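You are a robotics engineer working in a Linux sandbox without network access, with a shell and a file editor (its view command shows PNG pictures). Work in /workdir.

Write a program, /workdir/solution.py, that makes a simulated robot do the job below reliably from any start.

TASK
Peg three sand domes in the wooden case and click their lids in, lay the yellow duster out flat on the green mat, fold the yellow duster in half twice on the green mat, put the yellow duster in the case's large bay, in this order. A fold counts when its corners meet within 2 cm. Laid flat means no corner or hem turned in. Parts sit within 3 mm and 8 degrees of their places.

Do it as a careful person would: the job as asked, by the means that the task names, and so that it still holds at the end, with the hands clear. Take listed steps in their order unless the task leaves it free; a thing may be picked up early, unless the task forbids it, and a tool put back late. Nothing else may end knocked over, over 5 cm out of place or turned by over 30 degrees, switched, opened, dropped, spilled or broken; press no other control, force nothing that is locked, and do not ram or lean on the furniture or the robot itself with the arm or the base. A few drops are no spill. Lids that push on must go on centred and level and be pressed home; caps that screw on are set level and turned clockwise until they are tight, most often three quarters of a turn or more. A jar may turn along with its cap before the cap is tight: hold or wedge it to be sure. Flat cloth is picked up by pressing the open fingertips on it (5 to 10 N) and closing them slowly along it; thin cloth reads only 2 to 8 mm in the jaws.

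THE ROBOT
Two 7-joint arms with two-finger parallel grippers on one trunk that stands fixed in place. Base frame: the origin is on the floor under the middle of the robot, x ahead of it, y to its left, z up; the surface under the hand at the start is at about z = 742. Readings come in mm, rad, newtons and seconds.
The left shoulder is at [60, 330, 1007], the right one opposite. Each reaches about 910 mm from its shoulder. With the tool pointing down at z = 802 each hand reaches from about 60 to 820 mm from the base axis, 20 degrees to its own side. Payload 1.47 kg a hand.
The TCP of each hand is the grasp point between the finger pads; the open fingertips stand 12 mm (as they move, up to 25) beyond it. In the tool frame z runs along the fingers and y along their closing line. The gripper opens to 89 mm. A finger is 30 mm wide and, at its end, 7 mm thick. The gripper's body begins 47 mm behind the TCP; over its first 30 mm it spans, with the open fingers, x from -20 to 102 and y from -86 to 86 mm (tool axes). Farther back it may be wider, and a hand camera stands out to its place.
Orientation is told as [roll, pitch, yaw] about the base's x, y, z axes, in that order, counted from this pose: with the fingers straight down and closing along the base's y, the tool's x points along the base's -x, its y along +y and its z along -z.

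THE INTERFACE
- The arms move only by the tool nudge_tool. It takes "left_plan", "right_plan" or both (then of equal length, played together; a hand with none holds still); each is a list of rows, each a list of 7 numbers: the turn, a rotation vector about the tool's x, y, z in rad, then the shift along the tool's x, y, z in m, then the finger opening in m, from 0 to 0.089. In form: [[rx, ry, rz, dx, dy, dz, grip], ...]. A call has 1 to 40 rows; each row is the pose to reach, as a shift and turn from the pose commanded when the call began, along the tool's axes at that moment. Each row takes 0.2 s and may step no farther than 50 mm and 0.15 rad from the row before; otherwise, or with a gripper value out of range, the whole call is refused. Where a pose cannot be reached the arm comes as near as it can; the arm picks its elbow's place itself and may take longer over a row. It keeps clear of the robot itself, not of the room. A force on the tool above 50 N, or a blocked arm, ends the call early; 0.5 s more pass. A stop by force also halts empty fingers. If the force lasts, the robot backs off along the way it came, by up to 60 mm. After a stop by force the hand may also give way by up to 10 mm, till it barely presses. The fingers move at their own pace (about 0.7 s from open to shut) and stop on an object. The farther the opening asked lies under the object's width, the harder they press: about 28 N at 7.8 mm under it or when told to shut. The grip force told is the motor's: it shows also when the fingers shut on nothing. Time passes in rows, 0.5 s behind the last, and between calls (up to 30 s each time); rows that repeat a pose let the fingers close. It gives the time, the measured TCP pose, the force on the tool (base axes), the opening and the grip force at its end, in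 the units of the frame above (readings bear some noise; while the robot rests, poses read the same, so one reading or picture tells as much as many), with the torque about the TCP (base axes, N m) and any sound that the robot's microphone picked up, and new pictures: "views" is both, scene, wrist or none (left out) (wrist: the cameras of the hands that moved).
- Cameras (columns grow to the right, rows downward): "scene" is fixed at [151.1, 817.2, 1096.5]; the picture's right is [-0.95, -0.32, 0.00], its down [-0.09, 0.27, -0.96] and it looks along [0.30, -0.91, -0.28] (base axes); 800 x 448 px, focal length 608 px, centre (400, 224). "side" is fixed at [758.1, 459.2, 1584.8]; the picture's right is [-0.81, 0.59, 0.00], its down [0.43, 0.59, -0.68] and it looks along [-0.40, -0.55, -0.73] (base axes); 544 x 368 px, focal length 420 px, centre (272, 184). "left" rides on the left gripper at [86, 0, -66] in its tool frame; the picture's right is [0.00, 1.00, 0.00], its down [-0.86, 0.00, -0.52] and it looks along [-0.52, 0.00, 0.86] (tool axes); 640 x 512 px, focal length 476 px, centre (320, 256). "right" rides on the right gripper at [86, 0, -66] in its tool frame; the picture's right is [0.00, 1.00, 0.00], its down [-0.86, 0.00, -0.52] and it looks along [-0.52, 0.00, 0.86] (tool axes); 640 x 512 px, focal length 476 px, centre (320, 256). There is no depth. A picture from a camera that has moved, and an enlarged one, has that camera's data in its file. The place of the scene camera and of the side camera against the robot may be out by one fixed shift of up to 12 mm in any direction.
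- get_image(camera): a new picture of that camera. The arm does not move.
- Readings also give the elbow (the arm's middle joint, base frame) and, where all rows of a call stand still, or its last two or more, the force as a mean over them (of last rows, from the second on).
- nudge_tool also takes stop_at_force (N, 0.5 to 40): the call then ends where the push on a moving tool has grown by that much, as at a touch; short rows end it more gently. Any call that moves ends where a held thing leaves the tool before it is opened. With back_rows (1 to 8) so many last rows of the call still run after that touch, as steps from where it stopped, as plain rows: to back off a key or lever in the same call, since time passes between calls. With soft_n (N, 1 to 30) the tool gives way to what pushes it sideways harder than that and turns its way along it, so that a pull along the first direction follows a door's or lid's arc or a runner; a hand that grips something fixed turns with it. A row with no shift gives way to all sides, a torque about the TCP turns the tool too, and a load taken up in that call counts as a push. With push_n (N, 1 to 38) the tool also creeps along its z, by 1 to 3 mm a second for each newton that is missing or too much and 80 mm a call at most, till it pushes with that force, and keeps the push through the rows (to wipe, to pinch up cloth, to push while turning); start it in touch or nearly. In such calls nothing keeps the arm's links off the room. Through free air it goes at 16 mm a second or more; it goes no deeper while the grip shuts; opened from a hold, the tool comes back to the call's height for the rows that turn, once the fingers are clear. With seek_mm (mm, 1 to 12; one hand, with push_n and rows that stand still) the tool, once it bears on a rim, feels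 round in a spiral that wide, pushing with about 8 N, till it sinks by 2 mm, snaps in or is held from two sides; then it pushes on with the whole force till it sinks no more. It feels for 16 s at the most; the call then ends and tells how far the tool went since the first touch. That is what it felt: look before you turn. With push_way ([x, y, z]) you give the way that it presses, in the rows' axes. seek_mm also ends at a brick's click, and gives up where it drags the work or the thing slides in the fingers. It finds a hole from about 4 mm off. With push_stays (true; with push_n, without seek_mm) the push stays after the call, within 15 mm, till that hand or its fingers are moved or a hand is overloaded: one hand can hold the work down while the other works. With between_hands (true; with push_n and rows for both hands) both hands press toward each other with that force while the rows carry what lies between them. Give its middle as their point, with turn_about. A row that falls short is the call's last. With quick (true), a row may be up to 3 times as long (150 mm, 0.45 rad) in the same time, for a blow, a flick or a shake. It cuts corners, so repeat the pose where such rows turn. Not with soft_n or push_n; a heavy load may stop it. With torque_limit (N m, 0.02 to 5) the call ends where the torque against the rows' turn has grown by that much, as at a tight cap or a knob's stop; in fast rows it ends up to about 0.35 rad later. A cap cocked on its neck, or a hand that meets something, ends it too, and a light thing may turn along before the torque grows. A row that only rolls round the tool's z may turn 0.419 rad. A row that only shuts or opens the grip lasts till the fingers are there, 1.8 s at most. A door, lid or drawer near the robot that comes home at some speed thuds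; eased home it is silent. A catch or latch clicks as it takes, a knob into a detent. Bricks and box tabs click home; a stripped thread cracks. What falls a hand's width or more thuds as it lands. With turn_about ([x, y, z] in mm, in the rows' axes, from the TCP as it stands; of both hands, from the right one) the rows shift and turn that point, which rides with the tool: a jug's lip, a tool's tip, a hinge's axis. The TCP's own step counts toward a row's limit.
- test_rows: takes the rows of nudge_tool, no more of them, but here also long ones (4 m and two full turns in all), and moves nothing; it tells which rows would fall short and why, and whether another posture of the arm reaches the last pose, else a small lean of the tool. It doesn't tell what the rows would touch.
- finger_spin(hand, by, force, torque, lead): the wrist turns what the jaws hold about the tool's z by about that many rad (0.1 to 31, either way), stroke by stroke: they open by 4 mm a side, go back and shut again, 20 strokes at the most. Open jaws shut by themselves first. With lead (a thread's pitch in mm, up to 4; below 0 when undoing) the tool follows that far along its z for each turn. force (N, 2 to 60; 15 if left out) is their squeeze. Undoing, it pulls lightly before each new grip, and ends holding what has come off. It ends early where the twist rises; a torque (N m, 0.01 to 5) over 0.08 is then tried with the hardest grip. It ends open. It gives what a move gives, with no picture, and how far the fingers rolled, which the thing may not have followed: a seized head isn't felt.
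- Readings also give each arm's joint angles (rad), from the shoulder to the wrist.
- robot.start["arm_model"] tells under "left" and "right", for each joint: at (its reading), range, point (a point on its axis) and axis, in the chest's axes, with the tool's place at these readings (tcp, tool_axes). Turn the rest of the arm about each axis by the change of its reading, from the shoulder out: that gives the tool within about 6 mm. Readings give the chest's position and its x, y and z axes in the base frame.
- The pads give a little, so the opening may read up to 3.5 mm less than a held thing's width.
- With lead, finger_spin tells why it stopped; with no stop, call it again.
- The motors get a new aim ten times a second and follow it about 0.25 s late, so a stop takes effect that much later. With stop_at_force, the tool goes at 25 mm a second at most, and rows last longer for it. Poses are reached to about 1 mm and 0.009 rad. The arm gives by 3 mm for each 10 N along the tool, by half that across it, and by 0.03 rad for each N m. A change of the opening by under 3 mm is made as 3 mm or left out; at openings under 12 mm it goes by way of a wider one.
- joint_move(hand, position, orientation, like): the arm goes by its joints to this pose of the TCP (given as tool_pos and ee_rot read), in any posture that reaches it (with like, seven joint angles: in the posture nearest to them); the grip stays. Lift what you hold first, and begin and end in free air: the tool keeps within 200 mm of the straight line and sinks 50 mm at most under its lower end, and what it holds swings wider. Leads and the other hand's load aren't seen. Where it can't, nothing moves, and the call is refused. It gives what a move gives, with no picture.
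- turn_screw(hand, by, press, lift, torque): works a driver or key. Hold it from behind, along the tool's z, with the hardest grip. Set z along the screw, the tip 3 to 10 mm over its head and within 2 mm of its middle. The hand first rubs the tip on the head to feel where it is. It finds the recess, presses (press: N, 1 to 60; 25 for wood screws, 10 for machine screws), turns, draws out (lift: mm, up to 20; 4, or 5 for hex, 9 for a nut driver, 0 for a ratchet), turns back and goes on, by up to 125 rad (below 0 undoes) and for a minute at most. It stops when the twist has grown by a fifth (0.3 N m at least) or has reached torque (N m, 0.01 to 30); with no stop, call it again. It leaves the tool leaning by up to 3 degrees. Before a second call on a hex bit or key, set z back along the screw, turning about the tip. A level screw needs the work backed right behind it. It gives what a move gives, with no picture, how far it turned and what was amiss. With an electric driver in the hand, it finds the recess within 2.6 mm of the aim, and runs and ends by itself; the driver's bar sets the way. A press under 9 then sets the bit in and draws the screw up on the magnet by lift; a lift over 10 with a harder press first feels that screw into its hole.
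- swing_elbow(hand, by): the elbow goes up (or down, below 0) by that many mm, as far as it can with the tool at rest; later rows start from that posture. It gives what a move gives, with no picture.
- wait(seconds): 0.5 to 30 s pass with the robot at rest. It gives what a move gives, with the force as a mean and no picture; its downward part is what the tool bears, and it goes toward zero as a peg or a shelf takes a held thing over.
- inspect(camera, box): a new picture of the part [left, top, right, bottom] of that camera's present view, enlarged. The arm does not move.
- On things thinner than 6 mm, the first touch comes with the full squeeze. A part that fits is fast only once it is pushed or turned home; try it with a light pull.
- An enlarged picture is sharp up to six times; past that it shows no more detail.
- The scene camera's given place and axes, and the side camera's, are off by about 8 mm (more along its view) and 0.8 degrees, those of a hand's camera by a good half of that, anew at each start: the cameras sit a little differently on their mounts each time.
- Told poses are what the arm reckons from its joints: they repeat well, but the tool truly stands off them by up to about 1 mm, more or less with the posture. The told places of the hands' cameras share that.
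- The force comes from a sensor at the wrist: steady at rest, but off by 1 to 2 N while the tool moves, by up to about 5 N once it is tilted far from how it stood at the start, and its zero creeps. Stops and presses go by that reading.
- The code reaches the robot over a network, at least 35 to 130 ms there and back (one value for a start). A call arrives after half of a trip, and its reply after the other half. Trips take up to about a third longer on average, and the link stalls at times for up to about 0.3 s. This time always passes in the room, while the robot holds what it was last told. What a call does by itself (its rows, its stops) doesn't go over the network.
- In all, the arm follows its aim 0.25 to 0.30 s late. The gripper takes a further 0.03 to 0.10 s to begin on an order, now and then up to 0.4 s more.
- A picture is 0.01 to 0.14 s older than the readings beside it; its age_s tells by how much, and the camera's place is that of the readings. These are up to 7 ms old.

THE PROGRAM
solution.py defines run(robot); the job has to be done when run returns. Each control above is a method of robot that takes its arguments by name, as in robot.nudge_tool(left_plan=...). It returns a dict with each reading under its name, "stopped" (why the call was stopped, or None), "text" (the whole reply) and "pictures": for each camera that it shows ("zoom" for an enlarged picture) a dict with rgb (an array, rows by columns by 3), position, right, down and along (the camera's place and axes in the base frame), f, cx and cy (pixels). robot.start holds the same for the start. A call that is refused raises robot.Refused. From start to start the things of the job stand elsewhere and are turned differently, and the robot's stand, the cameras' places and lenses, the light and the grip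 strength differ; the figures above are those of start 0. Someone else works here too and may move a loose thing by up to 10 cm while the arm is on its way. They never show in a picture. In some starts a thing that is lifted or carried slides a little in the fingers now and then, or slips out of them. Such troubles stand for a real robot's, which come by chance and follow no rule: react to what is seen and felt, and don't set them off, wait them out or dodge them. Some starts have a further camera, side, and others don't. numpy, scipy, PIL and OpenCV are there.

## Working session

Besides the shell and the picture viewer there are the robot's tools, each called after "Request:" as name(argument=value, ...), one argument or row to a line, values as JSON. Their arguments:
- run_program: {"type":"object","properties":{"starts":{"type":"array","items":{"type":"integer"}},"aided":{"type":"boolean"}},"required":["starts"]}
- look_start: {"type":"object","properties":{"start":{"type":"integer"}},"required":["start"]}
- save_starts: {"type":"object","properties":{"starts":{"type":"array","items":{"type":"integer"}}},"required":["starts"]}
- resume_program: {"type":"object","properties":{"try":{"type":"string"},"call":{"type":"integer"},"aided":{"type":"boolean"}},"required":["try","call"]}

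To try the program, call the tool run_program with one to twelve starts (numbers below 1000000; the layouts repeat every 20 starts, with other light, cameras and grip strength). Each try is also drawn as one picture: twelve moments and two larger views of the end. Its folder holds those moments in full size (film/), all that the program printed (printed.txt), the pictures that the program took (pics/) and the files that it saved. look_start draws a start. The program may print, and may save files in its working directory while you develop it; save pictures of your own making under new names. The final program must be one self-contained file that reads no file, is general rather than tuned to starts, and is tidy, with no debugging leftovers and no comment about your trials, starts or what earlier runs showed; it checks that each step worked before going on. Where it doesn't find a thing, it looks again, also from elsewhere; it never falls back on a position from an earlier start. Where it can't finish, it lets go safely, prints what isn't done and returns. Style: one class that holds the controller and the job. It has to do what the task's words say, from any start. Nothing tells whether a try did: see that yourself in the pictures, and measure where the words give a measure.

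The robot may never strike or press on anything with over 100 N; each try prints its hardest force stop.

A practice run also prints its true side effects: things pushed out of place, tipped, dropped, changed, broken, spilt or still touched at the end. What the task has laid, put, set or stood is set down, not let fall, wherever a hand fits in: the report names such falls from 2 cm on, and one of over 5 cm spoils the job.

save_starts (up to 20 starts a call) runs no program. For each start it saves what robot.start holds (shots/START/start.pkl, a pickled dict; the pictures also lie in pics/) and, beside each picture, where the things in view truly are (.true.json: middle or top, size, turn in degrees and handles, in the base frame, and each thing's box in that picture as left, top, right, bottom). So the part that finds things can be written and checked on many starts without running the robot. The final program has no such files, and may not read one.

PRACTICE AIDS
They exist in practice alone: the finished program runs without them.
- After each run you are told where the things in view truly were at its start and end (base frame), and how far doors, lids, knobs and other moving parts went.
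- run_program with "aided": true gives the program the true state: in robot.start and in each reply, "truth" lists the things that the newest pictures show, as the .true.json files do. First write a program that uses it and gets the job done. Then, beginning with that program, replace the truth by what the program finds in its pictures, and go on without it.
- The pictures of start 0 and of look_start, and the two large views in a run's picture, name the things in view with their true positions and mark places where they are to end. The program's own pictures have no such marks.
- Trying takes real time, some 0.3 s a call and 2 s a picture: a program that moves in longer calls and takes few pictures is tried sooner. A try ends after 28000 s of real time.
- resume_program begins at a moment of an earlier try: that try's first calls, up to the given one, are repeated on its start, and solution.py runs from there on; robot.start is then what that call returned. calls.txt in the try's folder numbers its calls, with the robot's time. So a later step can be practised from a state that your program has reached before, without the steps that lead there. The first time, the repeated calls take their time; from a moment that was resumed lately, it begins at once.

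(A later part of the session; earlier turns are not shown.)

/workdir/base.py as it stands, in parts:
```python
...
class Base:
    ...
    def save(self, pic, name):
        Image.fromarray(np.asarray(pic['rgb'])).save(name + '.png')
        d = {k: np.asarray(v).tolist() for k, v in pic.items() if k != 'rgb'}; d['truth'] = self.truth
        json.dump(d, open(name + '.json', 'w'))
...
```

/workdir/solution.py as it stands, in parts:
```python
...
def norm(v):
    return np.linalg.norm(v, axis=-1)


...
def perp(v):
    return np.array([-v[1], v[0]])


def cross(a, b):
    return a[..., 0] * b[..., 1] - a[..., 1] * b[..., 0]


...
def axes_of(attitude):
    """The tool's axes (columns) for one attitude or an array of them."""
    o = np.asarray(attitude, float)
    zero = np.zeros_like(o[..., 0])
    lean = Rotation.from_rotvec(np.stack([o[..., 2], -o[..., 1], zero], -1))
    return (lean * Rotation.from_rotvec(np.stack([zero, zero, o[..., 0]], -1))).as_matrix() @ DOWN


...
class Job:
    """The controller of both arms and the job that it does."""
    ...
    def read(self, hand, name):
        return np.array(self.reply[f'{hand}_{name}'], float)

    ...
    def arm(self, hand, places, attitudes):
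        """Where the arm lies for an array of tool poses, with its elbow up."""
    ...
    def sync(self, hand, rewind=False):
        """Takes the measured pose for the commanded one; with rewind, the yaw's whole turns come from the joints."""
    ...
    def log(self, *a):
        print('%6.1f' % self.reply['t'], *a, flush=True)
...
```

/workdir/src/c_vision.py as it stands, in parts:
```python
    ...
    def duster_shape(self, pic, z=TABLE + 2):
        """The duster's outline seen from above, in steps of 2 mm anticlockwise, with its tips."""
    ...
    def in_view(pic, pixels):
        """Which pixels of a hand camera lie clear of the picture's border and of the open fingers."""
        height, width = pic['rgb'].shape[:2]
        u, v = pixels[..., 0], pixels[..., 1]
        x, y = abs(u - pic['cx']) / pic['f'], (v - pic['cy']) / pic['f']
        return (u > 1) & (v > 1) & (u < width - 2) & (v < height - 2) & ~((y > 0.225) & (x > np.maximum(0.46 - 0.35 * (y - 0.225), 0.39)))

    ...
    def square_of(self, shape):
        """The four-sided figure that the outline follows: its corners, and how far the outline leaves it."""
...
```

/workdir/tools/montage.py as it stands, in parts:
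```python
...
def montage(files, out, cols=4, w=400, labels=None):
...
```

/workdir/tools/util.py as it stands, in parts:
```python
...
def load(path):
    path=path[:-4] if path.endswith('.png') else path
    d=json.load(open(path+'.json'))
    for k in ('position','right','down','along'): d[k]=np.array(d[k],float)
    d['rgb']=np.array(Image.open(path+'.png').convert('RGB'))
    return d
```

View /workdir/tmp/a.png

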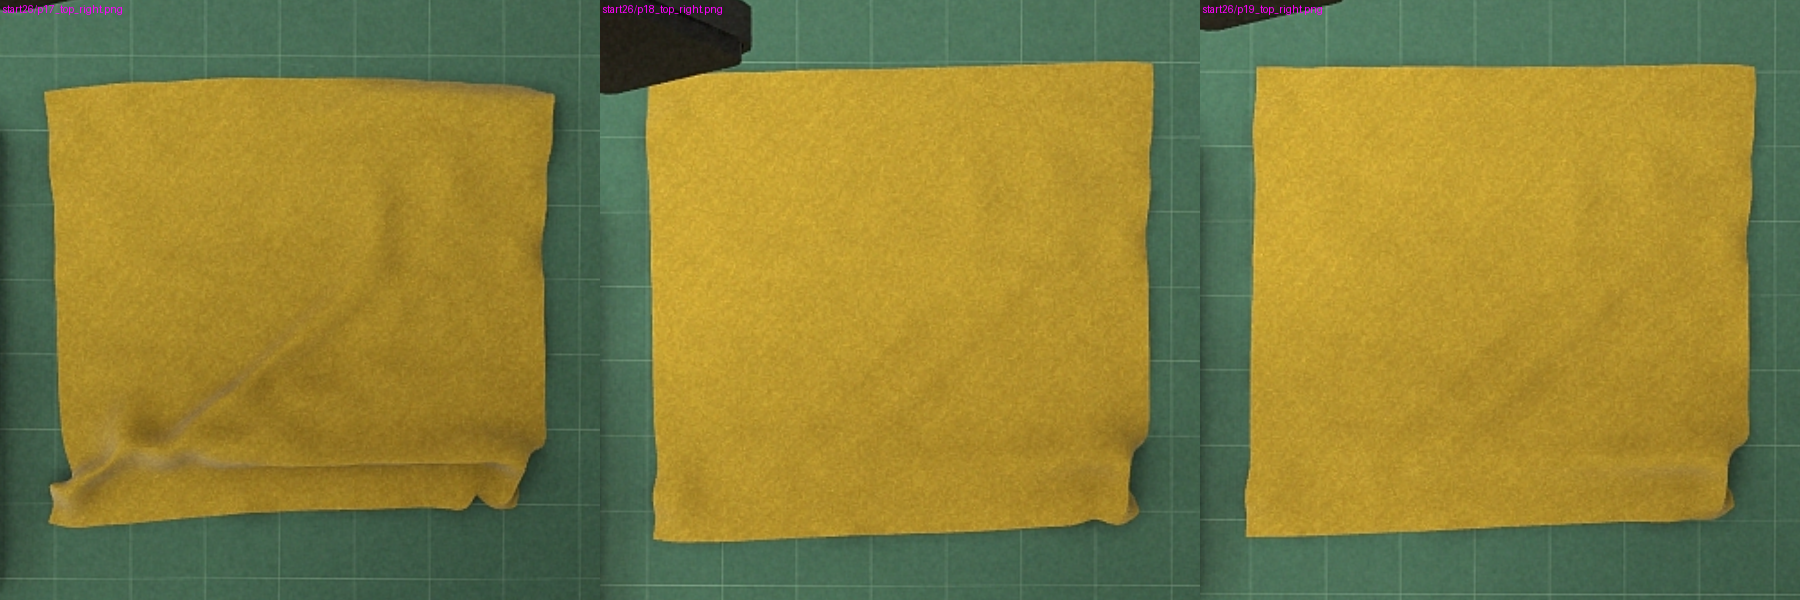

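```bash
cd /workdir; cat > tmp/sw.py <<'E'
import sys,json,glob,pickle; sys.path[:0]=['/workdir','/workdir/tools']
from solution import *
import matplotlib
E
python3 tmp/sw.py 2>&1 | tail -1
cat > tmp/sw.py <<'E'
import sys,json,glob,pickle,re; sys.path[:0]=['/workdir','/workdir/tools']
from solution import *
class R: pass
for s in sys.argv[1:]:
    d='runs/'+s; k=int(s.split('start')[1])%20
    r=R(); r.start=pickle.load(open('shots/%d/start.pkl'%k,'rb')); j=Job(r)
    L=[json.loads(l) for l in open(d+'/track.txt')]
    m=re.search(r'mat \[ *(\S+) +(\S+)\]',open(d+'/log.txt').read()); wall=float(m[2])-30
    print(s,'wall',wall)
    last=None
    for x in L:
        j.reply=x; j.sync('right',rewind=True); a=j.arm('right',j.place['right'][None],j.attitude['right'][None])
        e=np.array(x['right_elbow']); dv=e-a.elbow[0]; side=dv[:2]@perp(a.out[0][:2])
        if last is None or norm(j.place['right']-last)>90:
            last=j.place['right']
            print('%5.0f'%x['t'],np.round(last).astype(int),np.round(j.attitude['right'],1),'elb',np.round(e).astype(int),'side %4.0f'%side,'marg %4.0f'%(e[1]-wall),np.round(x['right_joint angles'],2)[[0,1,2,4]], '!!' if x['stopped'] and 'block' in x['stopped'] else '')
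E
python3 tmp/sw.py 020_start35 020_start38 | cut -c1-130; python3 - <<'E'
import pickle,numpy as np
s=pickle.load(open('/workdir/shots/0/start.pkl','rb')); m=s['arm_model']['right']
for k in m: print(k,np.round(m[k],2).tolist())
E
```

```text
ModuleNotFoundError: No module named 'matplotlib'
020_start35 wall -485.0
    2 [ 456  -79 1046] [0. 0. 0.] elb [  95 -307 1302] side    1 marg  178 [ 0.47 -0.04  0.09  0.  ] 
    8 [ 489 -160 1201] [-4.7 -0.  -0.5] elb [ 162 -237 1271] side   13 marg  248 [ 0.85  0.31 -0.3  -0.42] 
   14 [ 564 -266 1086] [-3.1  0.3 -0.1] elb [  88 -335 1303] side  -10 marg  150 [ 0.61 -0.1  -0.4  -0.21] 
   17 [477   0 882] [-1.1  0.   0. ] elb [ 157 -235 1272] side   15 marg  250 [ 0.85  0.3  -0.2   0.08] 
   26 [ 480 -199 1040] [-2.8  0.   0. ] elb [  83 -358 1302] side  -33 marg  127 [ 1.06 -0.18 -0.7  -0.12] 
   32 [ 512 -125 1200] [-4.7  0.1 -0.5] elb [ 162 -212 1260] side   28 marg  273 [ 1.04  0.4  -0.58 -0.3 ] 
   36 [ 662 -216  856] [-1.6  0.   0. ] elb [ 260 -278 1221] side   14 marg  207 [ 0.29  0.59 -0.13  0.09] 
   59 [ 448   17 1223] [-2.6  0.   0. ] elb [ 159 -241 1273] side    0 marg  244 [ 0.73  0.29 -0.01  0.  ] 
   64 [ 688 -328  776] [-2.6  0.   0. ] elb [ 299 -300 1181] side   30 marg  185 [ 0.17  0.77 -0.22  0.2 ] 
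   69 [ 513 -124 1200] [-4.7  0.1 -0.5] elb [ 164 -211 1259] side   28 marg  274 [ 1.03  0.4  -0.57 -0.3 ] 
   73 [ 718 -321  810] [-4.1 -0.  -0. ] elb [ 309 -283 1163] side   43 marg  202 [ 0.26  0.85 -0.37  0.32] 
  108 [ 741 -320 1084] [-4.7  0.2 -0. ] elb [ 267 -294 1218] side   33 marg  191 [ 0.29  0.62 -0.5   0.31] 
  116 [ 427 -341  774] [-4.7 -0.  -0.1] elb [ 137 -315 1294] side   16 marg  170 [ 0.54  0.1  -0.54 -0.01] 
  123 [ 515 -124 1200] [-4.7  0.1 -0.5] elb [ 178 -227 1260] side    7 marg  258 [ 0.76  0.38 -0.14 -0.46] 
  128 [ 610 -122  810] [-2.2 -0.   0. ] elb [ 255 -270 1223] side  -13 marg  215 [ 0.27  0.58  0.11 -0.07] 
  139 [ 755 -250 1116] [-3.1  0.4  0. ] elb [ 263 -303 1223] side    4 marg  182 [ 0.15  0.58 -0.06  0.04] 
  146 [ 413 -247  771] [-3.1  0.  -0. ] elb [ 130 -313 1296] side    1 marg  172 [ 0.25  0.07 -0.02 -0.  ] 
  153 [ 513 -125 1200] [-4.7  0.1 -0.5] elb [ 188 -244 1262] side  -13 marg  241 [ 0.5   0.37  0.28 -0.61] 
  160 [640 -96 810] [-1.9  0.   0. ] elb [ 301 -316 1181] side  -77 marg  169 [-0.06  0.79  0.6  -0.5 ] 
  178 [ 756 -243 1113] [-3.1  0.3  0.1] elb [ 269 -333 1219] side  -25 marg  152 [-0.12  0.61  0.41 -0.2 ] 
  185 [ 415 -241  773] [-3.1  0.   0. ] elb [ 132 -322 1296] side  -10 marg  163 [-0.18  0.07  0.41 -0.07] 
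  193 [ 512 -125 1201] [-4.7  0.1 -0.5] elb [ 203 -256 1257] side  -32 marg  229 [ 0.26  0.42  0.69 -0.76] 
  196 [ 527 -241  855] [-4.5  0.  -0. ] elb [ 166 -343 1285] side  -33 marg  142 [-0.41  0.21  0.62 -0.17] 
  231 [ 446   15 1223] [-3.5  0.1  0.1] elb [ 187 -272 1270] side  -41 marg  213 [ 0.12  0.36  0.93 -0.32] 
  235 [ 630 -246  882] [-3.5 -0.   0. ] elb [ 241 -370 1240] side  -66 marg  115 [-0.39  0.52  0.64 -0.35] !!
020_start38 wall -496.0
    6 [ 448 -119 1010] [0. 0. 0.] elb [  77 -326 1304] side   -5 marg  170 [ 0.64 -0.12 -0.14 -0.02] 
   12 [ 490 -161 1202] [-4.7  0.  -0.5] elb [ 158 -233 1271] side   20 marg  263 [ 0.94  0.32 -0.43 -0.39] 
   16 [ 563 -272 1085] [-3.1  0.3 -0.1] elb [  87 -341 1303] side  -16 marg  155 [ 0.72 -0.11 -0.51 -0.22] 
   19 [512 -70 881] [-1.3 -0.  -0. ] elb [ 161 -251 1276] side   18 marg  245 [ 0.77  0.27 -0.26  0.09] 
   27 [ 479 -205 1040] [-2.9 -0.   0. ] elb [  81 -357 1303] side  -32 marg  139 [ 1.   -0.18 -0.66 -0.11] 
   34 [ 507 -124 1200] [-4.7  0.1 -0.5] elb [ 157 -213 1263] side   30 marg  283 [ 1.08  0.38 -0.62 -0.3 ] 
   37 [ 754 -155  857] [-3.6  0.1 -0. ] elb [ 315 -243 1134] side   20 marg  253 [ 0.37  0.96 -0.23  0.18] 
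   55 [ 443   10 1223] [-3.2  0.   0. ] elb [ 151 -248 1278] side    1 marg  248 [ 0.74  0.25 -0.02  0.  ] 
   59 [ 682 -334  773] [-3.2 -0.   0. ] elb [ 297 -300 1184] side   32 marg  196 [ 0.18  0.76 -0.24  0.22] 
   64 [ 507 -126 1200] [-4.7  0.1 -0.5] elb [ 163 -223 1265] side   19 marg  273 [ 0.95  0.35 -0.4  -0.36] 
   68 [ 658 -307  809] [-3.7 -0.   0. ] elb [ 270 -282 1213] side   40 marg  214 [ 0.3   0.64 -0.32  0.25] 
   88 [ 736 -314 1085] [-4.7  0.3  0. ] elb [ 259 -291 1225] side   34 marg  205 [ 0.32  0.59 -0.5   0.3 ] 
   95 [ 418 -320  772] [-4.7  0.   0. ] elb [ 127 -320 1297] side    8 marg  176 [ 0.53  0.06 -0.5   0.07] 
  102 [ 507 -125 1201] [-4.7  0.1 -0.5] elb [ 172 -235 1266] side    3 marg  261 [ 0.73  0.34 -0.08 -0.47] 
  109 [ 632 -112  810] [-2.1 -0.   0. ] elb [ 276 -279 1205] side  -29 marg  217 [ 0.18  0.67  0.23 -0.18] 
  127 [ 748 -242 1118] [-3.2  0.4 -0. ] elb [ 255 -303 1231] side   -2 marg  193 [ 0.13  0.55  0.02 -0.08] 
  133 [ 407 -240  771] [-3.2  0.  -0. ] elb [ 127 -314 1297] side   -1 marg  182 [ 0.17  0.06  0.09 -0.02] 
  141 [ 508 -125 1200] [-4.7  0.1 -0.5] elb [ 187 -252 1264] side  -19 marg  244 [ 0.41  0.36  0.42 -0.64] 
  144 [ 623 -305  812] [-3.4 -0.   0. ] elb [ 248 -362 1235] side  -40 marg  134 [-0.26  0.53  0.34 -0.23] 
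  151 [ 508 -125 1200] [-4.7  0.1 -0.5] elb [ 185 -249 1265] side  -15 marg  247 [ 0.46  0.35  0.34 -0.61] 
  154 [ 630 -306  812] [-3.5  0.  -0. ] elb [ 252 -357 1233] side  -35 marg  139 [-0.22  0.54  0.3  -0.2 ] 
  162 [ 508 -126 1201] [-4.7  0.1 -0.5] elb [ 181 -247 1266] side  -11 marg  249 [ 0.51  0.34  0.26 -0.58] 
  165 [ 671 -322  811] [-3.5 -0.   0. ] elb [ 279 -359 1206] side  -32 marg  137 [-0.19  0.66  0.25 -0.2 ] 
  173 [ 509 -124 1200] [-4.7  0.1 -0.5] elb [ 183 -242 1263] side   -9 marg  254 [ 0.55  0.36  0.21 -0.57] 
  176 [ 692 -328  810] [-3.5 -0.  -0. ] elb [ 293 -357 1190] side  -28 marg  139 [-0.17  0.74  0.23 -0.19] 
  184 [ 508 -125 1200] [-4.7  0.1 -0.5] elb [ 180 -243 1265] side   -8 marg  253 [ 0.56  0.34  0.19 -0.56] 
  187 [ 458 -241  811] [-3.4 -0.  -0. ] elb [ 131 -314 1296] side    0 marg  182 [ 0.25  0.07 -0.03  0.  ] 
  195 [ 508 -124 1201] [-4.7  0.1 -0.5] elb [ 187 -247 1263] side  -15 marg  249 [ 0.47  0.36  0.33 -0.61] 
  198 [ 654 -312  812] [-3.5  0.   0. ] elb [ 268 -356 1218] side  -32 marg  140 [-0.19  0.61  0.26 -0.19] 
  206 [ 507 -126 1200] [-4.7  0.1 -0.5] elb [ 178 -246 1267] side   -9 marg  250 [ 0.55  0.34  0.2  -0.56] 
  213 [ 572 -284  810] [-1.9  0.  -0. ] elb [ 214 -332 1262] side  -16 marg  164 [-0.07  0.37  0.17 -0.09] 
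  231 [ 609 -269  937] [-0.6 -0.  -0. ] elb [ 199 -345 1270] side  -30 marg  151 [-0.26  0.32  0.43 -0.15] 
  235 [ 715 -126  770] [-0.6 -0.  -0. ] elb [ 333 -283 1116] side  -36 marg  213 [ 0.11  1.03  0.34 -0.34] 
  242 [ 509 -124 1201] [-4.7  0.1 -0.5] elb [ 170 -225 1263] side   12 marg  271 [ 0.85  0.36 -0.26 -0.42] 
  245 [ 512 -153  812] [-5.4  0.1  0.1] elb [ 163 -271 1280] side   20 marg  225 [ 0.64  0.24 -0.28  0.29] 
  266 [ 613 -159  937] [-5.   0.   0.2] elb [ 195 -270 1265] side   24 marg  226 [ 0.53  0.35 -0.32  0.29] 
at [1.32, -0.71, -0.73, 2.11, -0.45, 1.6, -2.43]
range [[-3.05, 3.05], [-2.02, 2.06], [-3.05, 3.05], [-0.05, 3.16], [-3.05, 3.05], [-1.66, 3.11], [-3.05, 3.05]]
point [[60.0, -330.0, 0.0], [60.0, -330.0, 0.0], [12.4, -515.4, 221.8], [53.6, -495.4, 247.4], [333.2, -298.9, 328.4], [333.2, -298.9, 328.4], [390.8, -249.2, 231.5]]
axis [[0.0, 0.0, 1.0], [-0.97, 0.25, 0.0], [-0.16, -0.63, 0.76], [-0.6, 0.67, 0.43], [0.76, 0.65, 0.03], [-0.65, 0.76, 0.0], [0.0, 0.0, -1.0]]Traceback (most recent call last):
  File "<stdin>", line 3, in <module>
    return _wrapfunc(a, 'round', decimals=decimals, out=out)
    return _wrapit(obj, method, *args, **kwds)
    result = getattr(arr, method)(*args, **kwds)
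numpy._core._exceptions._UFuncOutputCastingError: Cannot cast ufunc 'multiply' output from dtype('float64') to dtype('bool') with casting rule 'same_kind'
```

```bash
cd /workdir; cat tools/mock.py; cat > tools/kin.py <<'E'
import numpy as np
from scipy.spatial.transform import Rotation as Ro
class Kin:
    def __init__(s,start,h):
        m=start['arm_model'][h]; s.q0=np.array(m['at']); s.P=np.array(m['point'])+start['chest position']; s.A=np.array(m['axis']); s.tcp=np.array(m['tcp'])+start['chest position']; s.R0=np.array(m['tool_axes']).T; s.rng=np.array(m['range'])
        s.A/=np.linalg.norm(s.A,axis=1,keepdims=True)
    def fk(s,q):
        R=np.eye(3); t=np.zeros(3); P=[];A=[]
        for p,a,d in zip(s.P,s.A,q-s.q0):
            P.append(R@p+t); A.append(R@a); r=Ro.from_rotvec(a*d).as_matrix(); t=t+R@(p-r@p); R=R@r
        return R@s.tcp+t,R@s.R0,np.array(P),np.array(A)
    def ik(s,q,p,R,W=np.ones(7),n=4):
        q=q.copy()
        for _ in range(n):
            x,Rx,P,A=s.fk(q); J=np.r_[np.cross(A,x-P).T/1000,A.T]*W
            e=np.r_[(p-x)/1000,Ro.from_matrix(R@Rx.T).as_rotvec()]
            q+=W*(J.T@np.linalg.solve(J@J.T+1e-6*np.eye(6),e))
        return q
E
cat > tmp/sw2.py <<'E'
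import sys,json,glob,pickle,re; sys.path[:0]=['/workdir','/workdir/tools']
from solution import *; from kin import *
class R: pass
for s in sys.argv[1:]:
    d='runs/'+s; k=int(s.split('start')[1])%20
    r=R(); r.start=pickle.load(open('shots/%d/start.pkl'%k,'rb')); j=Job(r); K=Kin(r.start,'right')
    L=[json.loads(l) for l in open(d+'/track.txt')]
    prev=None
    for x in L:
        j.reply=x; j.sync('right',rewind=True); cur=(j.place['right'],j.attitude['right'],np.array(x['right_joint angles']))
        if prev is not None and norm(cur[0]-prev[0])>150:
            q=prev[2]
            for u in np.linspace(0,1,30): q=K.ik(q,prev[0]+u*(cur[0]-prev[0]),axes_of(prev[1]+u*(cur[1]-prev[1])),n=2)
            print('%4.0f'%x['t'],'dyaw %.1f'%(cur[1]-prev[1])[0],'q1 %.2f -> %.2f pred %.2f'%(prev[2][0],cur[2][0],q[0]),'elbow err',np.round(K.fk(q)[2][3]-x['right_elbow']))
        prev=cur
E
python3 tmp/sw2.py 020_start35
```

```text
import sys,pickle,copy,time; sys.path[:0]=['/workdir','/workdir/tools']
from solution import *
class Mock:
    class Refused(Exception): pass
    def __init__(s,k):
        s.start=pickle.load(open(f'/workdir/shots/{k}/start.pkl','rb')); s.start['truth']=json.load(open(f'/workdir/shots/{k}/pics/000_scene.true.json'))['things']
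        s.r=copy.copy(s.start); s.job=None; s.worst=0; s.gap=1e9
        s.P={h:np.array(s.r[h+'_tool_pos']) for h in HANDS}; s.R={h:Rotation.from_euler('xyz',s.r[h+'_ee_rot']).as_matrix()@DOWN for h in HANDS}
    def out(s):
        s.r=copy.copy(s.r)
        for h in HANDS:
            s.r[h+'_tool_pos']=s.P[h].round(1).tolist(); s.r[h+'_ee_rot']=Rotation.from_matrix(s.R[h]@DOWN).as_euler('xyz').tolist()
        s.r['text']=''; s.r['right_elbow']=[0,0,0]; return s.r
    def nudge_tool(s,left_plan=None,right_plan=None,**kw):
        tr={}
        for h,pl in zip(HANDS,(left_plan,right_plan)):
            if pl is None: continue
            pl=np.array(pl); assert 1<=len(pl)<=40
            k=3 if kw.get('quick') else 1
            assert norm(np.diff(np.r_[[[0,0,0]],pl[:,3:6]],axis=0)).max()<=0.05*k
            Rs=Rotation.from_rotvec(np.r_[[[0,0,0]],pl[:,:3]]); assert (Rs[:-1].inv()*Rs[1:]).magnitude().max()<=0.15*k
            assert 0<=pl[:,6].min() and pl[:,6].max()<=0.089
            Ps=s.P[h]+pl[:,3:6]@s.R[h].T*1000; Ms=s.R[h]@Rs[1:].as_matrix()
            y=s.job.attitude[h][0]; os=[]
            for M in Ms: os.append(attitude_of(M,y)); y=os[-1][0]
            m=s.job.misfit(h,Ps,np.array(os))
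            if m.max()>12:
                i=m.argmax(); a=s.job.arm(h,Ps[i:i+1],np.array(os[i:i+1])); print('   MISFIT',h,round(m.max()),Ps[i].round(),os[i].round(2),'span',a.span.round(),'bend',a.bend.round(2),'roll',a.roll.round(2),'wall',s.job.wall_shortfall(h,a).round(),kw)
            tr[h]=[SimpleNamespace(place=p,attitude=o) for p,o in zip(Ps,os)]
            s.P[h],s.R[h]=Ps[-1],Ms[-1]; g=pl[-1,6]*1000
            s.r[h+'_width']=max(g,4); s.r[h+'_finger_force']=20 if g<1.6 else 0
        n=len(next(iter(tr.values())))
        for h in HANDS: tr.setdefault(h,[SimpleNamespace(place=s.P[h],attitude=s.job.attitude[h])]*n)
        g=[s.job.arms_gap(a,b) for a,b in zip(tr['left'],tr['right'])]
        if min(g)<-5: i=int(np.argmin(g)); print('   GAP',round(min(g)),tr['left'][i].place.round(),tr['right'][i].place.round(),kw)
        s.r['t']+=0.2*n+0.5
        return s.out()
    def joint_move(s,hand,position,orientation,like):
        s.P[hand]=np.array(position); s.R[hand]=Rotation.from_euler('xyz',orientation).as_matrix()@DOWN; s.r[hand+'_joint angles']=like; return s.out()
    def get_image(s,camera):
        if camera=='scene': return s.start
        R=s.R[camera]; p=dict(position=s.P[camera]+R@CAMERA,right=R[:,1],down=R@[-.856,0,-.517],along=R@[-.517,0,.856],f=476,cx=320,cy=256)
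        im=np.full((512,640,3),(70,110,90),np.uint8); poly=s.polys.pop(0) if len(s.polys)>1 else s.polys[0]
        cv2.fillPoly(im,[(project(p,np.c_[poly,np.full(len(poly),744)])*8).astype(np.int32)],(200,160,45),cv2.LINE_AA,3); p['rgb']=im
        return {'pictures':{camera:p}}
def rect(c,a,l,w): return np.array([c+heading(a)*i*l/2+perp(heading(a))*k*w/2 for i,k in((1,1),(-1,1),(-1,-1),(1,-1))])
if __name__=='__main__':
  import os; os.chdir('/workdir/tmp')
  for k in map(int,sys.argv[1:]):
    m=Mock(k); j=Job(m); m.job=j; j.say=lambda *a:None; j.keep=lambda *a:None; j.cloth_truth=lambda:None
    c=j.thing('wooden case')['centre']; j.mock=1; x0=max(c[0]-166,330+0.5*max(0,c[1]-70)); yl=c[1]-170; d=np.array(j.thing('yellow duster')['centre'][:2]); o=np.array([x0,yl])
    dr=-perp(heading(2.45))
    m.polys=[d+np.array([[-130,0],[-30,-60],[90,-50],[130,10],[0,60]]), o+np.array([[80,-70],[40,-180],[290,-390],[150,-100]]),
      o+np.array([[5,10],[5,-400],[100,-380],[270,-170]]), *[o+np.array([[320,-20],[300,0],[0,0],[0,-320],[290,-320],[320,-290]])]*2, rect(o+[160,-160],0,320,320),
      rect(o+[130,-130],2.8,320,160), rect(o+[60,-75]+heading(-.25)*75,-.25,160,160)]
    print('=====',k,c); j.case=np.r_[c[:2],0.]; j.mat=j.case[:2]-[191,660]; j.wall=j.mat[1]-30; j.near_x=x0; j.left_y=yl; j.zoom=lambda *a:None; j.gaps=lambda *a:None; j.picture0=j.picture; j.picture=lambda h,*a:None if h=='scene' else j.picture0(h,*a); j.tidy_arm=lambda h:None; j.mode=dict(parts=12, film=False, rounds=11, b1=4, b2=3, inset=24, stow=40, out=4, cant=0.08, anchored=True); j.posture('left',*j.rest_pose('left')[:2]); j.posture('right',*j.rest_pose('right')[:2]); t=time.time(); j.cloth_test(); print('cpu',time.time()-t)
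   8 dyaw -4.7 q1 0.47 -> 0.85 pred 0.70 elbow err [ 6. -8. -0.]
  14 dyaw 1.6 q1 0.85 -> 0.61 pred 0.65 elbow err [ 0. -2.  0.]
  17 dyaw 2.0 q1 0.61 -> 0.85 pred 0.79 elbow err [ 3. -4. -0.]
  26 dyaw 1.1 q1 1.07 -> 1.06 pred 1.01 elbow err [-1.  3.  1.]
  32 dyaw -1.9 q1 1.06 -> 1.04 pred 1.08 elbow err [-1.  4. -1.]
  36 dyaw 3.1 q1 1.04 -> 0.29 pred 0.29 elbow err [-0.  1.  0.]
  59 dyaw -1.0 q1 0.27 -> 0.73 pred 0.77 elbow err [-1.  2. -0.]
  64 dyaw -0.0 q1 0.73 -> 0.17 pred 0.17 elbow err [ 1. -1.  0.]
  69 dyaw -2.1 q1 0.14 -> 1.03 pred 1.03 elbow err [ 0. -1.  1.]
  73 dyaw 0.6 q1 1.03 -> 0.26 pred 0.25 elbow err [ 1. -2. -0.]
 108 dyaw -0.6 q1 0.25 -> 0.29 pred 0.31 elbow err [ 1.  2. -2.]
 116 dyaw 0.0 q1 0.30 -> 0.54 pred 0.58 elbow err [-0.  1. -0.]
 123 dyaw -0.0 q1 0.52 -> 0.76 pred 0.76 elbow err [ 1.  1. -1.]
 128 dyaw 2.5 q1 0.76 -> 0.27 pred 0.21 elbow err [ 4. -9. -0.]
 139 dyaw -1.0 q1 0.27 -> 0.15 pred 0.17 elbow err [-0.  2. -0.]
 146 dyaw -0.0 q1 0.15 -> 0.25 pred 0.26 elbow err [-0. -0. -0.]
 153 dyaw -1.6 q1 0.21 -> 0.50 pred 0.47 elbow err [ 2. -1. -1.]
 160 dyaw 2.8 q1 0.50 -> -0.07 pred -0.08 elbow err [ 0. -2. -1.]
 178 dyaw -1.3 q1 -0.06 -> -0.12 pred -0.14 elbow err [ 0. -3. -1.]
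 185 dyaw 0.0 q1 -0.12 -> -0.18 pred -0.24 elbow err [-0. -1. -0.]
 193 dyaw -1.6 q1 -0.20 -> 0.27 pred 0.22 elbow err [ 4. -3. -2.]
 196 dyaw 0.2 q1 0.27 -> -0.41 pred -0.37 elbow err [-0.  3.  0.]
 231 dyaw 1.0 q1 -0.33 -> 0.12 pred 0.12 elbow err [-0.  0. -0.]
 235 dyaw -0.0 q1 0.12 -> -0.39 pred -0.41 elbow err [ 1. -3. -1.]
```

```bash
cd /workdir; cat > tmp/ar.py <<'E'
import sys,glob; sys.path[:0]=['/workdir','/workdir/tools']
from seq import *
j=Job.__new__(Job); rows=[]
for f in sorted(glob.glob('runs/*/p*_right.json')):
    d=json.load(open(f)); t=[x for x in d.get('truth') or [] if x['name']=='yellow duster']
    if t and t[0]['lies_open']>=0.86:
        pic=load(f[:-4]+'png'); s=j.duster_shape(pic)
        if s is None or s.cut is not None: continue
        q=j.square_of(s); c=np.array(t[0]['own_corners'])
        if q: rows.append((t[0]['lies_open'],f[5:-11],round(s.area),round(s.area/t[0]['lies_open']),np.round(q.sides).astype(int).tolist(),[int(norm(c[i]-c[i-1])) for i in range(4)],round(q.wavy),np.round(q.blunt).astype(int).tolist(),t[0]['top_z']))
for r in sorted(rows): print(*r)
print(t)
E
python3 tmp/ar.py
```

```text
0.86 020_start20/p15_top 92057 107043 [270, 337, 280, 333] [333, 247, 323, 231] 3 [4, 1, 5, 1] 756.0
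0.87 020_start20/p13_top 92830 106702 [283, 335, 279, 333] [331, 243, 303, 230] 12 [15, 6, 7, 13] 774.0
0.87 020_start38/p16_top 91041 104645 [286, 317, 301, 305] [256, 299, 273, 315] 5 [3, 5, 3, 3] 772.0
0.88 009_start17/p06_top 92570 105193 [307, 292, 296, 325] [321, 292, 262, 301] 7 [6, 0, 2, 1] 768.0
0.88 020_start38/p15_top 91568 104054 [285, 316, 305, 306] [255, 299, 274, 314] 5 [3, 6, 3, 3] 772.0
0.88 020_start38/p17_top 91266 103711 [286, 317, 303, 304] [256, 299, 275, 314] 4 [2, 4, 4, 3] 772.0
0.89 020_start20/p14_top 92960 104449 [330, 280, 337, 281] [334, 254, 299, 232] 12 [11, 14, 1, 4] 779.0
0.89 020_start20/p16_top 92472 103902 [274, 337, 282, 328] [335, 248, 320, 233] 4 [6, 1, 4, 1] 758.0
0.89 020_start26/p17_top 93435 104983 [317, 279, 335, 296] [335, 275, 312, 287] 13 [2, 16, 8, 7] 766.0
0.89 020_start38/p18_top 92692 104148 [289, 315, 301, 315] [249, 306, 270, 313] 3 [3, 2, 3, 3] 757.0
0.89 020_start38/p19_top 93307 104839 [295, 316, 300, 312] [256, 307, 269, 315] 5 [5, 3, 3, 3] 760.0
0.9 009_start10/p06_top 95713 106348 [344, 323, 308, 280] [316, 217, 319, 308] 19 [24, 4, 14, 14] 779.0
0.91 009_start16/p11_top 92677 101842 [327, 300, 328, 272] [317, 302, 323, 238] 13 [1, 11, 3, 18] 770.0
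0.93 009_start10/p08_top 99740 107247 [344, 317, 312, 303] [319, 240, 315, 305] 21 [32, 4, 8, 11] 773.0
0.93 009_start16/p09_top 95518 102707 [326, 276, 329, 315] [312, 253, 330, 293] 19 [4, 1, 3, 29] 761.0
0.94 009_start17/p12_top 99589 105946 [310, 341, 305, 313] [297, 305, 329, 296] 9 [7, 8, 8, 7] 759.0
0.95 009_start10/p10_top 101814 107173 [314, 322, 307, 345] [298, 277, 325, 301] 14 [3, 14, 15, 11] 760.0
0.96 009_start14/p07_top 103417 107726 [310, 336, 317, 332] [324, 288, 303, 303] 18 [13, 6, 3, 26] 761.0
0.96 009_start14/p08_top 103213 107514 [309, 335, 313, 337] [310, 294, 316, 297] 17 [8, 20, 8, 12] 759.0
0.96 009_start14/p10_top 103419 107729 [339, 305, 338, 317] [319, 288, 313, 293] 20 [29, 4, 17, 5] 761.0
0.96 020_start26/p19_top 101310 105531 [301, 332, 313, 330] [332, 294, 326, 313] 10 [10, 3, 2, 2] 759.0
0.97 009_start10/p04_top 104769 108010 [331, 320, 335, 311] [328, 295, 330, 310] 8 [4, 1, 8, 7] 754.0
0.97 009_start10/p12_top 104259 107484 [316, 333, 311, 338] [299, 294, 324, 302] 11 [3, 13, 13, 6] 758.0
0.97 011_start10/p01_top 104585 107820 [330, 319, 335, 311] [328, 295, 330, 310] 9 [4, 1, 8, 8] 754.0
0.97 020_start26/p18_top 102404 105571 [307, 337, 313, 324] [334, 299, 324, 309] 9 [7, 3, 2, 4] 759.0
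0.97 020_start26/p20_top 101152 104280 [326, 307, 337, 311] [336, 299, 322, 314] 18 [1, 9, 4, 16] 758.0
0.98 009_start17/p10_top 102665 104760 [318, 331, 303, 333] [329, 285, 326, 303] 7 [3, 10, 1, 6] 756.0
[{'name': 'yellow duster', 'centre': [560.0, -97.0, 745.0], 'corners': [[383.0, -60.0, 747.0], [616.0, -267.0, 743.0], [736.0, -130.0, 753.0], [491.0, 59.0, 760.0]], 'top_z': 768.0, 'own_corners': [[616.0, -267.0, 743.0], [383.0, -60.0, 747.0], [400.0, -52.0, 743.0], [649.0, -239.0, 743.0]], 'lies_open': 0.54}]
```

```bash
cd /workdir; for s in 20 38; do grep -A40 "GAPS fold1" runs/020_start$s/log.txt | grep -E "press|shut|lifted|MISS| up|plan" | sed -E 's/o\[[^]]*\]//g' | cut -c1-170; done; ls runs/020_start20 runs/020_start20/film | tr '\n' ' '; ls runs/020_start20/pics | tail -3
```

```text
 211.2 plan cost 0.71 gap 51
 217.3 press l [470.1, -201.5, 770.3]  F[-0.7, 1.4, 7.7] w40.0 ff0.8 | r [393.2, -304.0, 769.1]  F[-2.4, -1.5, 8.2] w40.8 ff0.9
 225.7 shut l [469.4, -202.0, 771.9]  F[0.1, -0.7, 3.2] w2.4 ff28.6 | r [391.5, -304.2, 772.0]  F[-0.6, 0.0, -0.2] w2.4 ff23.1
 226.7 lifted l [469.1, -201.0, 794.1]  F[-0.3, -0.2, 0.0] w2.4 ff27.9 | r [391.2, -303.8, 797.0]  F[-1.0, -0.3, 0.2] w2.4 ff22.9
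 226.7 MISS ['left', 'right']
 234.6 press l [467.2, -205.9, 769.6]  F[-1.0, 1.6, 8.3] w48.4 ff1.0 | r [395.3, -300.2, 768.8]  F[-0.5, 0.3, 6.6] w46.4 ff1.6
 239.1 shut l [466.4, -206.2, 771.0]  F[-0.5, -0.2, 3.2] w3.2 ff28.0 | r [393.4, -300.9, 772.0]  F[-0.5, -0.3, 0.0] w2.4 ff26.6
 240.1 lifted l [466.2, -205.9, 794.5]  F[-0.4, -0.3, 0.0] w3.2 ff27.6 | r [393.2, -301.0, 797.0]  F[-0.9, -0.2, -0.6] w2.4 ff27.0
 240.1 MISS ['right']
 247.5 press r [397.8, -297.1, 766.5]  F[-2.6, -1.8, 10.6] w56.4 ff2.4
 252.2 shut r [395.6, -297.3, 770.9]  F[-0.8, 0.0, -0.3] w3.2 ff28.0
 253.2 lifted r [395.7, -297.6, 796.3]  F[-0.6, -0.4, -0.6] w3.2 ff28.3
 256.4 up l [579.1, -174.6, 938.9]  F[-0.4, -0.4, 0.2] w3.2 ff27.8 | r [553.3, -289.3, 936.8]  F[-0.9, -0.2, -0.5] w3.2 ff27.4
    self.lay_by_two(plan)
 241.7 plan cost 0.68 gap 61
 247.0 press l [604.4, -50.7, 769.8]  F[-1.8, 1.0, 7.5] w40.3 ff1.1 | r [514.8, -152.8, 768.8]  F[-0.8, -0.9, 8.2] w40.6 ff0.4
 250.5 shut l [603.2, -50.7, 770.6]  F[-0.4, 0.3, 3.0] w4.8 ff23.4 | r [514.4, -152.7, 770.2]  F[1.1, 0.5, 2.9] w2.6 ff20.0
 251.4 lifted l [603.0, -50.3, 794.1]  F[-0.7, -0.7, 0.2] w4.8 ff22.6 | r [513.6, -153.3, 794.3]  F[1.1, 0.4, 0.3] w2.6 ff19.2
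 251.4 MISS ['right']
 258.9 press r [517.3, -150.0, 768.2]  F[-0.3, -0.5, 8.2] w48.6 ff1.2
 262.3 shut r [516.5, -150.4, 770.5]  F[1.5, 0.5, 2.5] w12.8 ff16.4
 263.2 lifted r [515.5, -150.7, 794.7]  F[0.8, -0.4, 0.1] w12.8 ff16.7
 265.6 up l [645.3, -29.3, 936.7]  F[0.6, -0.6, 0.1] w4.5 ff23.8 | r [613.3, -158.6, 936.9]  F[1.0, -0.2, -0.5] w12.8 ff16.4
    self.lay_by_two(plan)
runs/020_start20: calls.txt film film.png log.txt p01_A_left.json p01_A_left.png p02_A_right.json p02_A_right.png p03_B_left.json p03_B_left.png p04_B_right.json p04_B_right.png p05_C_left.json p05_C_left.png p06_C_right.json p06_C_right.png p07_C_left.json p07_C_left.png p08_C_right.json p08_C_right.png p09_over_left.json p09_over_left.png p10_top_right.json p10_top_right.png p11_top_right.json p11_top_right.png p12_top_right.json p12_top_right.png p13_top_right.json p13_top_right.png p14_top_right.json p14_top_right.png p15_top_right.json p15_top_right.png p16_top_right.json p16_top_right.png p17_fold1_right.json p17_fold1_right.png pics printed.txt solution.py track.txt  runs/020_start20/film: 00_0s.png 01_18s.png 02_41s.png 03_54s.png 04_79s.png 05_96s.png 06_115s.png 07_144s.png 08_174s.png 09_196s.png 10_237s.png 11_258s.png 130_right.png
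158_scene.json
158_scene.png
```

```bash
cd /workdir; python3 - <<'E'
from PIL import Image
import glob
ims=[Image.open(sorted(glob.glob('runs/020_start%d/pics/*_scene.png'%s))[-1]) for s in (20,38)]
o=Image.new('RGB',(1600,448))
for i,m in enumerate(ims): o.paste(m,(800*i,0))
o.save('tmp/a.png')
E
tail -5 runs/020_start20/printed.txt; ls runs/020_start20/film runs/020_start38/pics | tail -5; grep -n "" runs/020_start20/calls.txt | sed -n '125,135p' | cut -c1-120
```

```text
real 843 [None, None, None] [None, None, None]
134_right.png
155_right.json
155_right.png
173_scene.json
173_scene.png
125:125 252.2 s nudge_tool
126:126 253.2 s nudge_tool
127:127 256.4 s nudge_tool
128:128 257.6 s nudge_tool
129:129 257.7 s get_image
```

View /workdir/runs/020_start20/film.png

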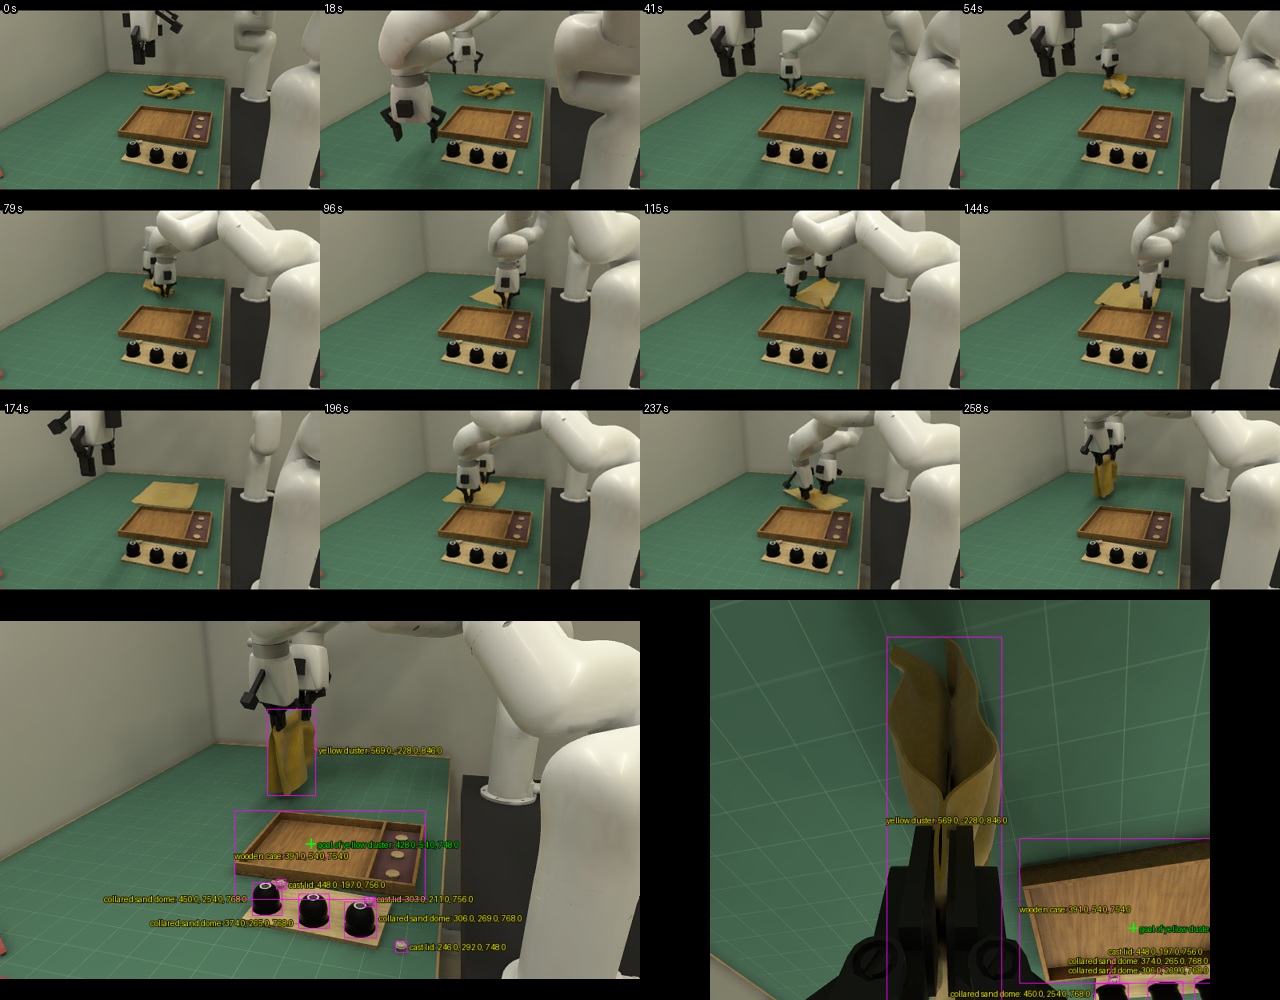

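```bash
cd /workdir; cat > tmp/fv.py <<'E'
import sys,glob; sys.path[:0]=['/workdir','/workdir/tools']
from seq import *
ims=[]
for f in ['runs/020_start26/p18_top_right.png','runs/020_start20/p17_fold1_right.png','runs/020_start38/p13_top_right.png']:
    pic=load(f); g=np.stack(np.meshgrid(np.arange(640),np.arange(512)),-1); m=Job.in_view(pic,g)
    im=pic['rgb'].copy(); cv2.drawContours(im,cv2.findContours(m.astype(np.uint8),cv2.RETR_LIST,cv2.CHAIN_APPROX_NONE)[0],-1,(255,0,0),1); ims.append(Image.fromarray(im)); print(pic['f'],pic['cx'],pic['cy'])
montage(ims,'/workdir/tmp/a.png',3,520,['']*3)
E
python3 tmp/fv.py; cat src/d_0survey.py | sed -n 120,192p
```

```text
475.6 319.5 255.5
475.6 319.5 255.5
475.6 319.5 255.5
        steps = np.sort((inside[..., 0] - around[..., 0]) * around[..., 1], 0)
        scores = steps[1:5].mean(0) * (places[..., 0] > self.mat[0] + 8)
        found = []
        while scores.max() > least:
            found.append(places.reshape(-1, 3)[scores.argmax()])
            scores[norm(places - found[-1]) < 1.2 * outer] = 0
        return found

    def free_places(self, pic, room):
        """Places with so much bare mat all round them."""
        places, mat = self.plan_view(pic, [self.mat_mask(pic)], TABLE, 5.0)
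        return places[5 * cv2.distanceTransform((mat[..., 0] > 0.5).astype(np.uint8), cv2.DIST_L2, 3) > room]

    def survey(self):
        """Looks at the mat from far and near with both hands, for the cameras' true places and the room to work in."""
        aims = {'left': at([430, 210], TABLE), 'right': at([490, -200], TABLE)}
        for h in HANDS:
            self.posture(h, *self.view_pose(h, aims[h], 560, -1.5 * np.pi))
        self.shift(HANDS, 0, grip=89)
        pics = [self.picture(h, 'A') for h in HANDS]
        self.mat = self.mat_corner(pics)
        self.case = self.find_case(pics[0])[0]
        self.travel({'left': (*self.view_pose('left', at(self.case[:2] + [0, 230], TABLE), 380, -np.pi), 89),
                     'right': (*self.view_pose('right', at([500, self.case[1] - 500], TABLE), 450, -np.pi), 89)})
        pics += [self.picture(h, 'B') for h in HANDS]
        self.mat = self.mat_corner(pics)
        self.wall = self.mat[1] - 30
        self.near_x = max(self.mat[0] + 25, 330 + 0.5 * max(0, self.wall + 620))
        self.left_y = self.case[1] - 170
        for h, aside in zip(HANDS, (280, -300)):
            free = np.concatenate([self.free_places(pic, 60) for pic in pics if pic['hand'] == h])
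            if len(free):
                aims[h] = free[norm(free[:, :2] - [520, self.case[1] + aside]).argmin()]
        for turn in (1.4, -1.4):
            self.travel({h: (*self.view_pose(h, aims[h], far, self.easy_yaw(h, aims[h]) + turn, CAMERA_TILT), 89)
                         for h, far in zip(HANDS, (190, 240))})
            pics += [self.picture(h, 'C') for h in HANDS]
        self.calibrate(pics)
        self.log('mat', np.round(self.mat), 'near', self.near_x)  #dbg

    def look_over(self, attempt=0):
        """Finds the case and the board from above, and the likely places of loose domes and lids.
        Later attempts look from elsewhere."""
        aside = np.array([0, 90]) + (attempt > 0) * 90 * heading(2.4 * attempt)
        for _ in range(3):
            pose = self.view_pose('left', at(self.case[:2] + aside, TABLE), 540, -1.5 * np.pi)
            self.travel({'left': (*pose, 89), 'right': self.rest_pose('right')}, 860)
            self.tidy_arm('left')
            pic = self.picture('left', 'over')
            case, score = self.find_case(pic)
            if score > 0.6:
                break
            aside = np.array([0, 0]) if aside.any() else self.random.uniform(-150, 150, 2)
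            self.case = case if score > 0.35 else self.case
        else:
            raise Trouble('the case is not to be seen')
        self.case = case
        board, score = self.find_board(pic)
        self.board = board if score > 0.45 else None
        self.free = self.free_places(pic, 50)
        red, blue, light = self.tints(pic)
        pale = (np.clip(blue / 0.35 + 0.85, 0, 1) * (light > 0.1) * (abs(red - 0.48) < 0.23)).astype(np.float32)
        domes = self.spots_of(pic, light + np.maximum(red - 0.4, 0) < -1.15, TABLE + 24, 14, 33, 0.2)
        lids = self.spots_of(pic, cv2.morphologyEx(pale, cv2.MORPH_OPEN, np.ones((3, 3))), TABLE + 10, 3, 11, 0.18)
        pegs = [self.peg(k) for k in range(3)]
        lids = [p for p in lids if all(norm(np.cross(p - d, unit(d - pic['position']))) > 24 for d in domes)
                and all(norm(p - peg) > 17 for peg in pegs)]
        domes = [p for p in domes if all(norm(p - peg) > 30 for peg, has in zip(pegs, self.pegged) if has)]
        self.loose = {'dome': domes, 'lid': lids}
        self.log('OVER case', np.round(self.case, 2).tolist(), 'board', np.round(board, 2).tolist(), {k: [np.round(p[:2]).astype(int).tolist() for p in v] for k, v in self.loose.items()})  #dbg

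    def peg(self, k):
        return at(placed([PEG_OFFSET, PEG_ROW[k]], self.case), PEG_TOP)
```

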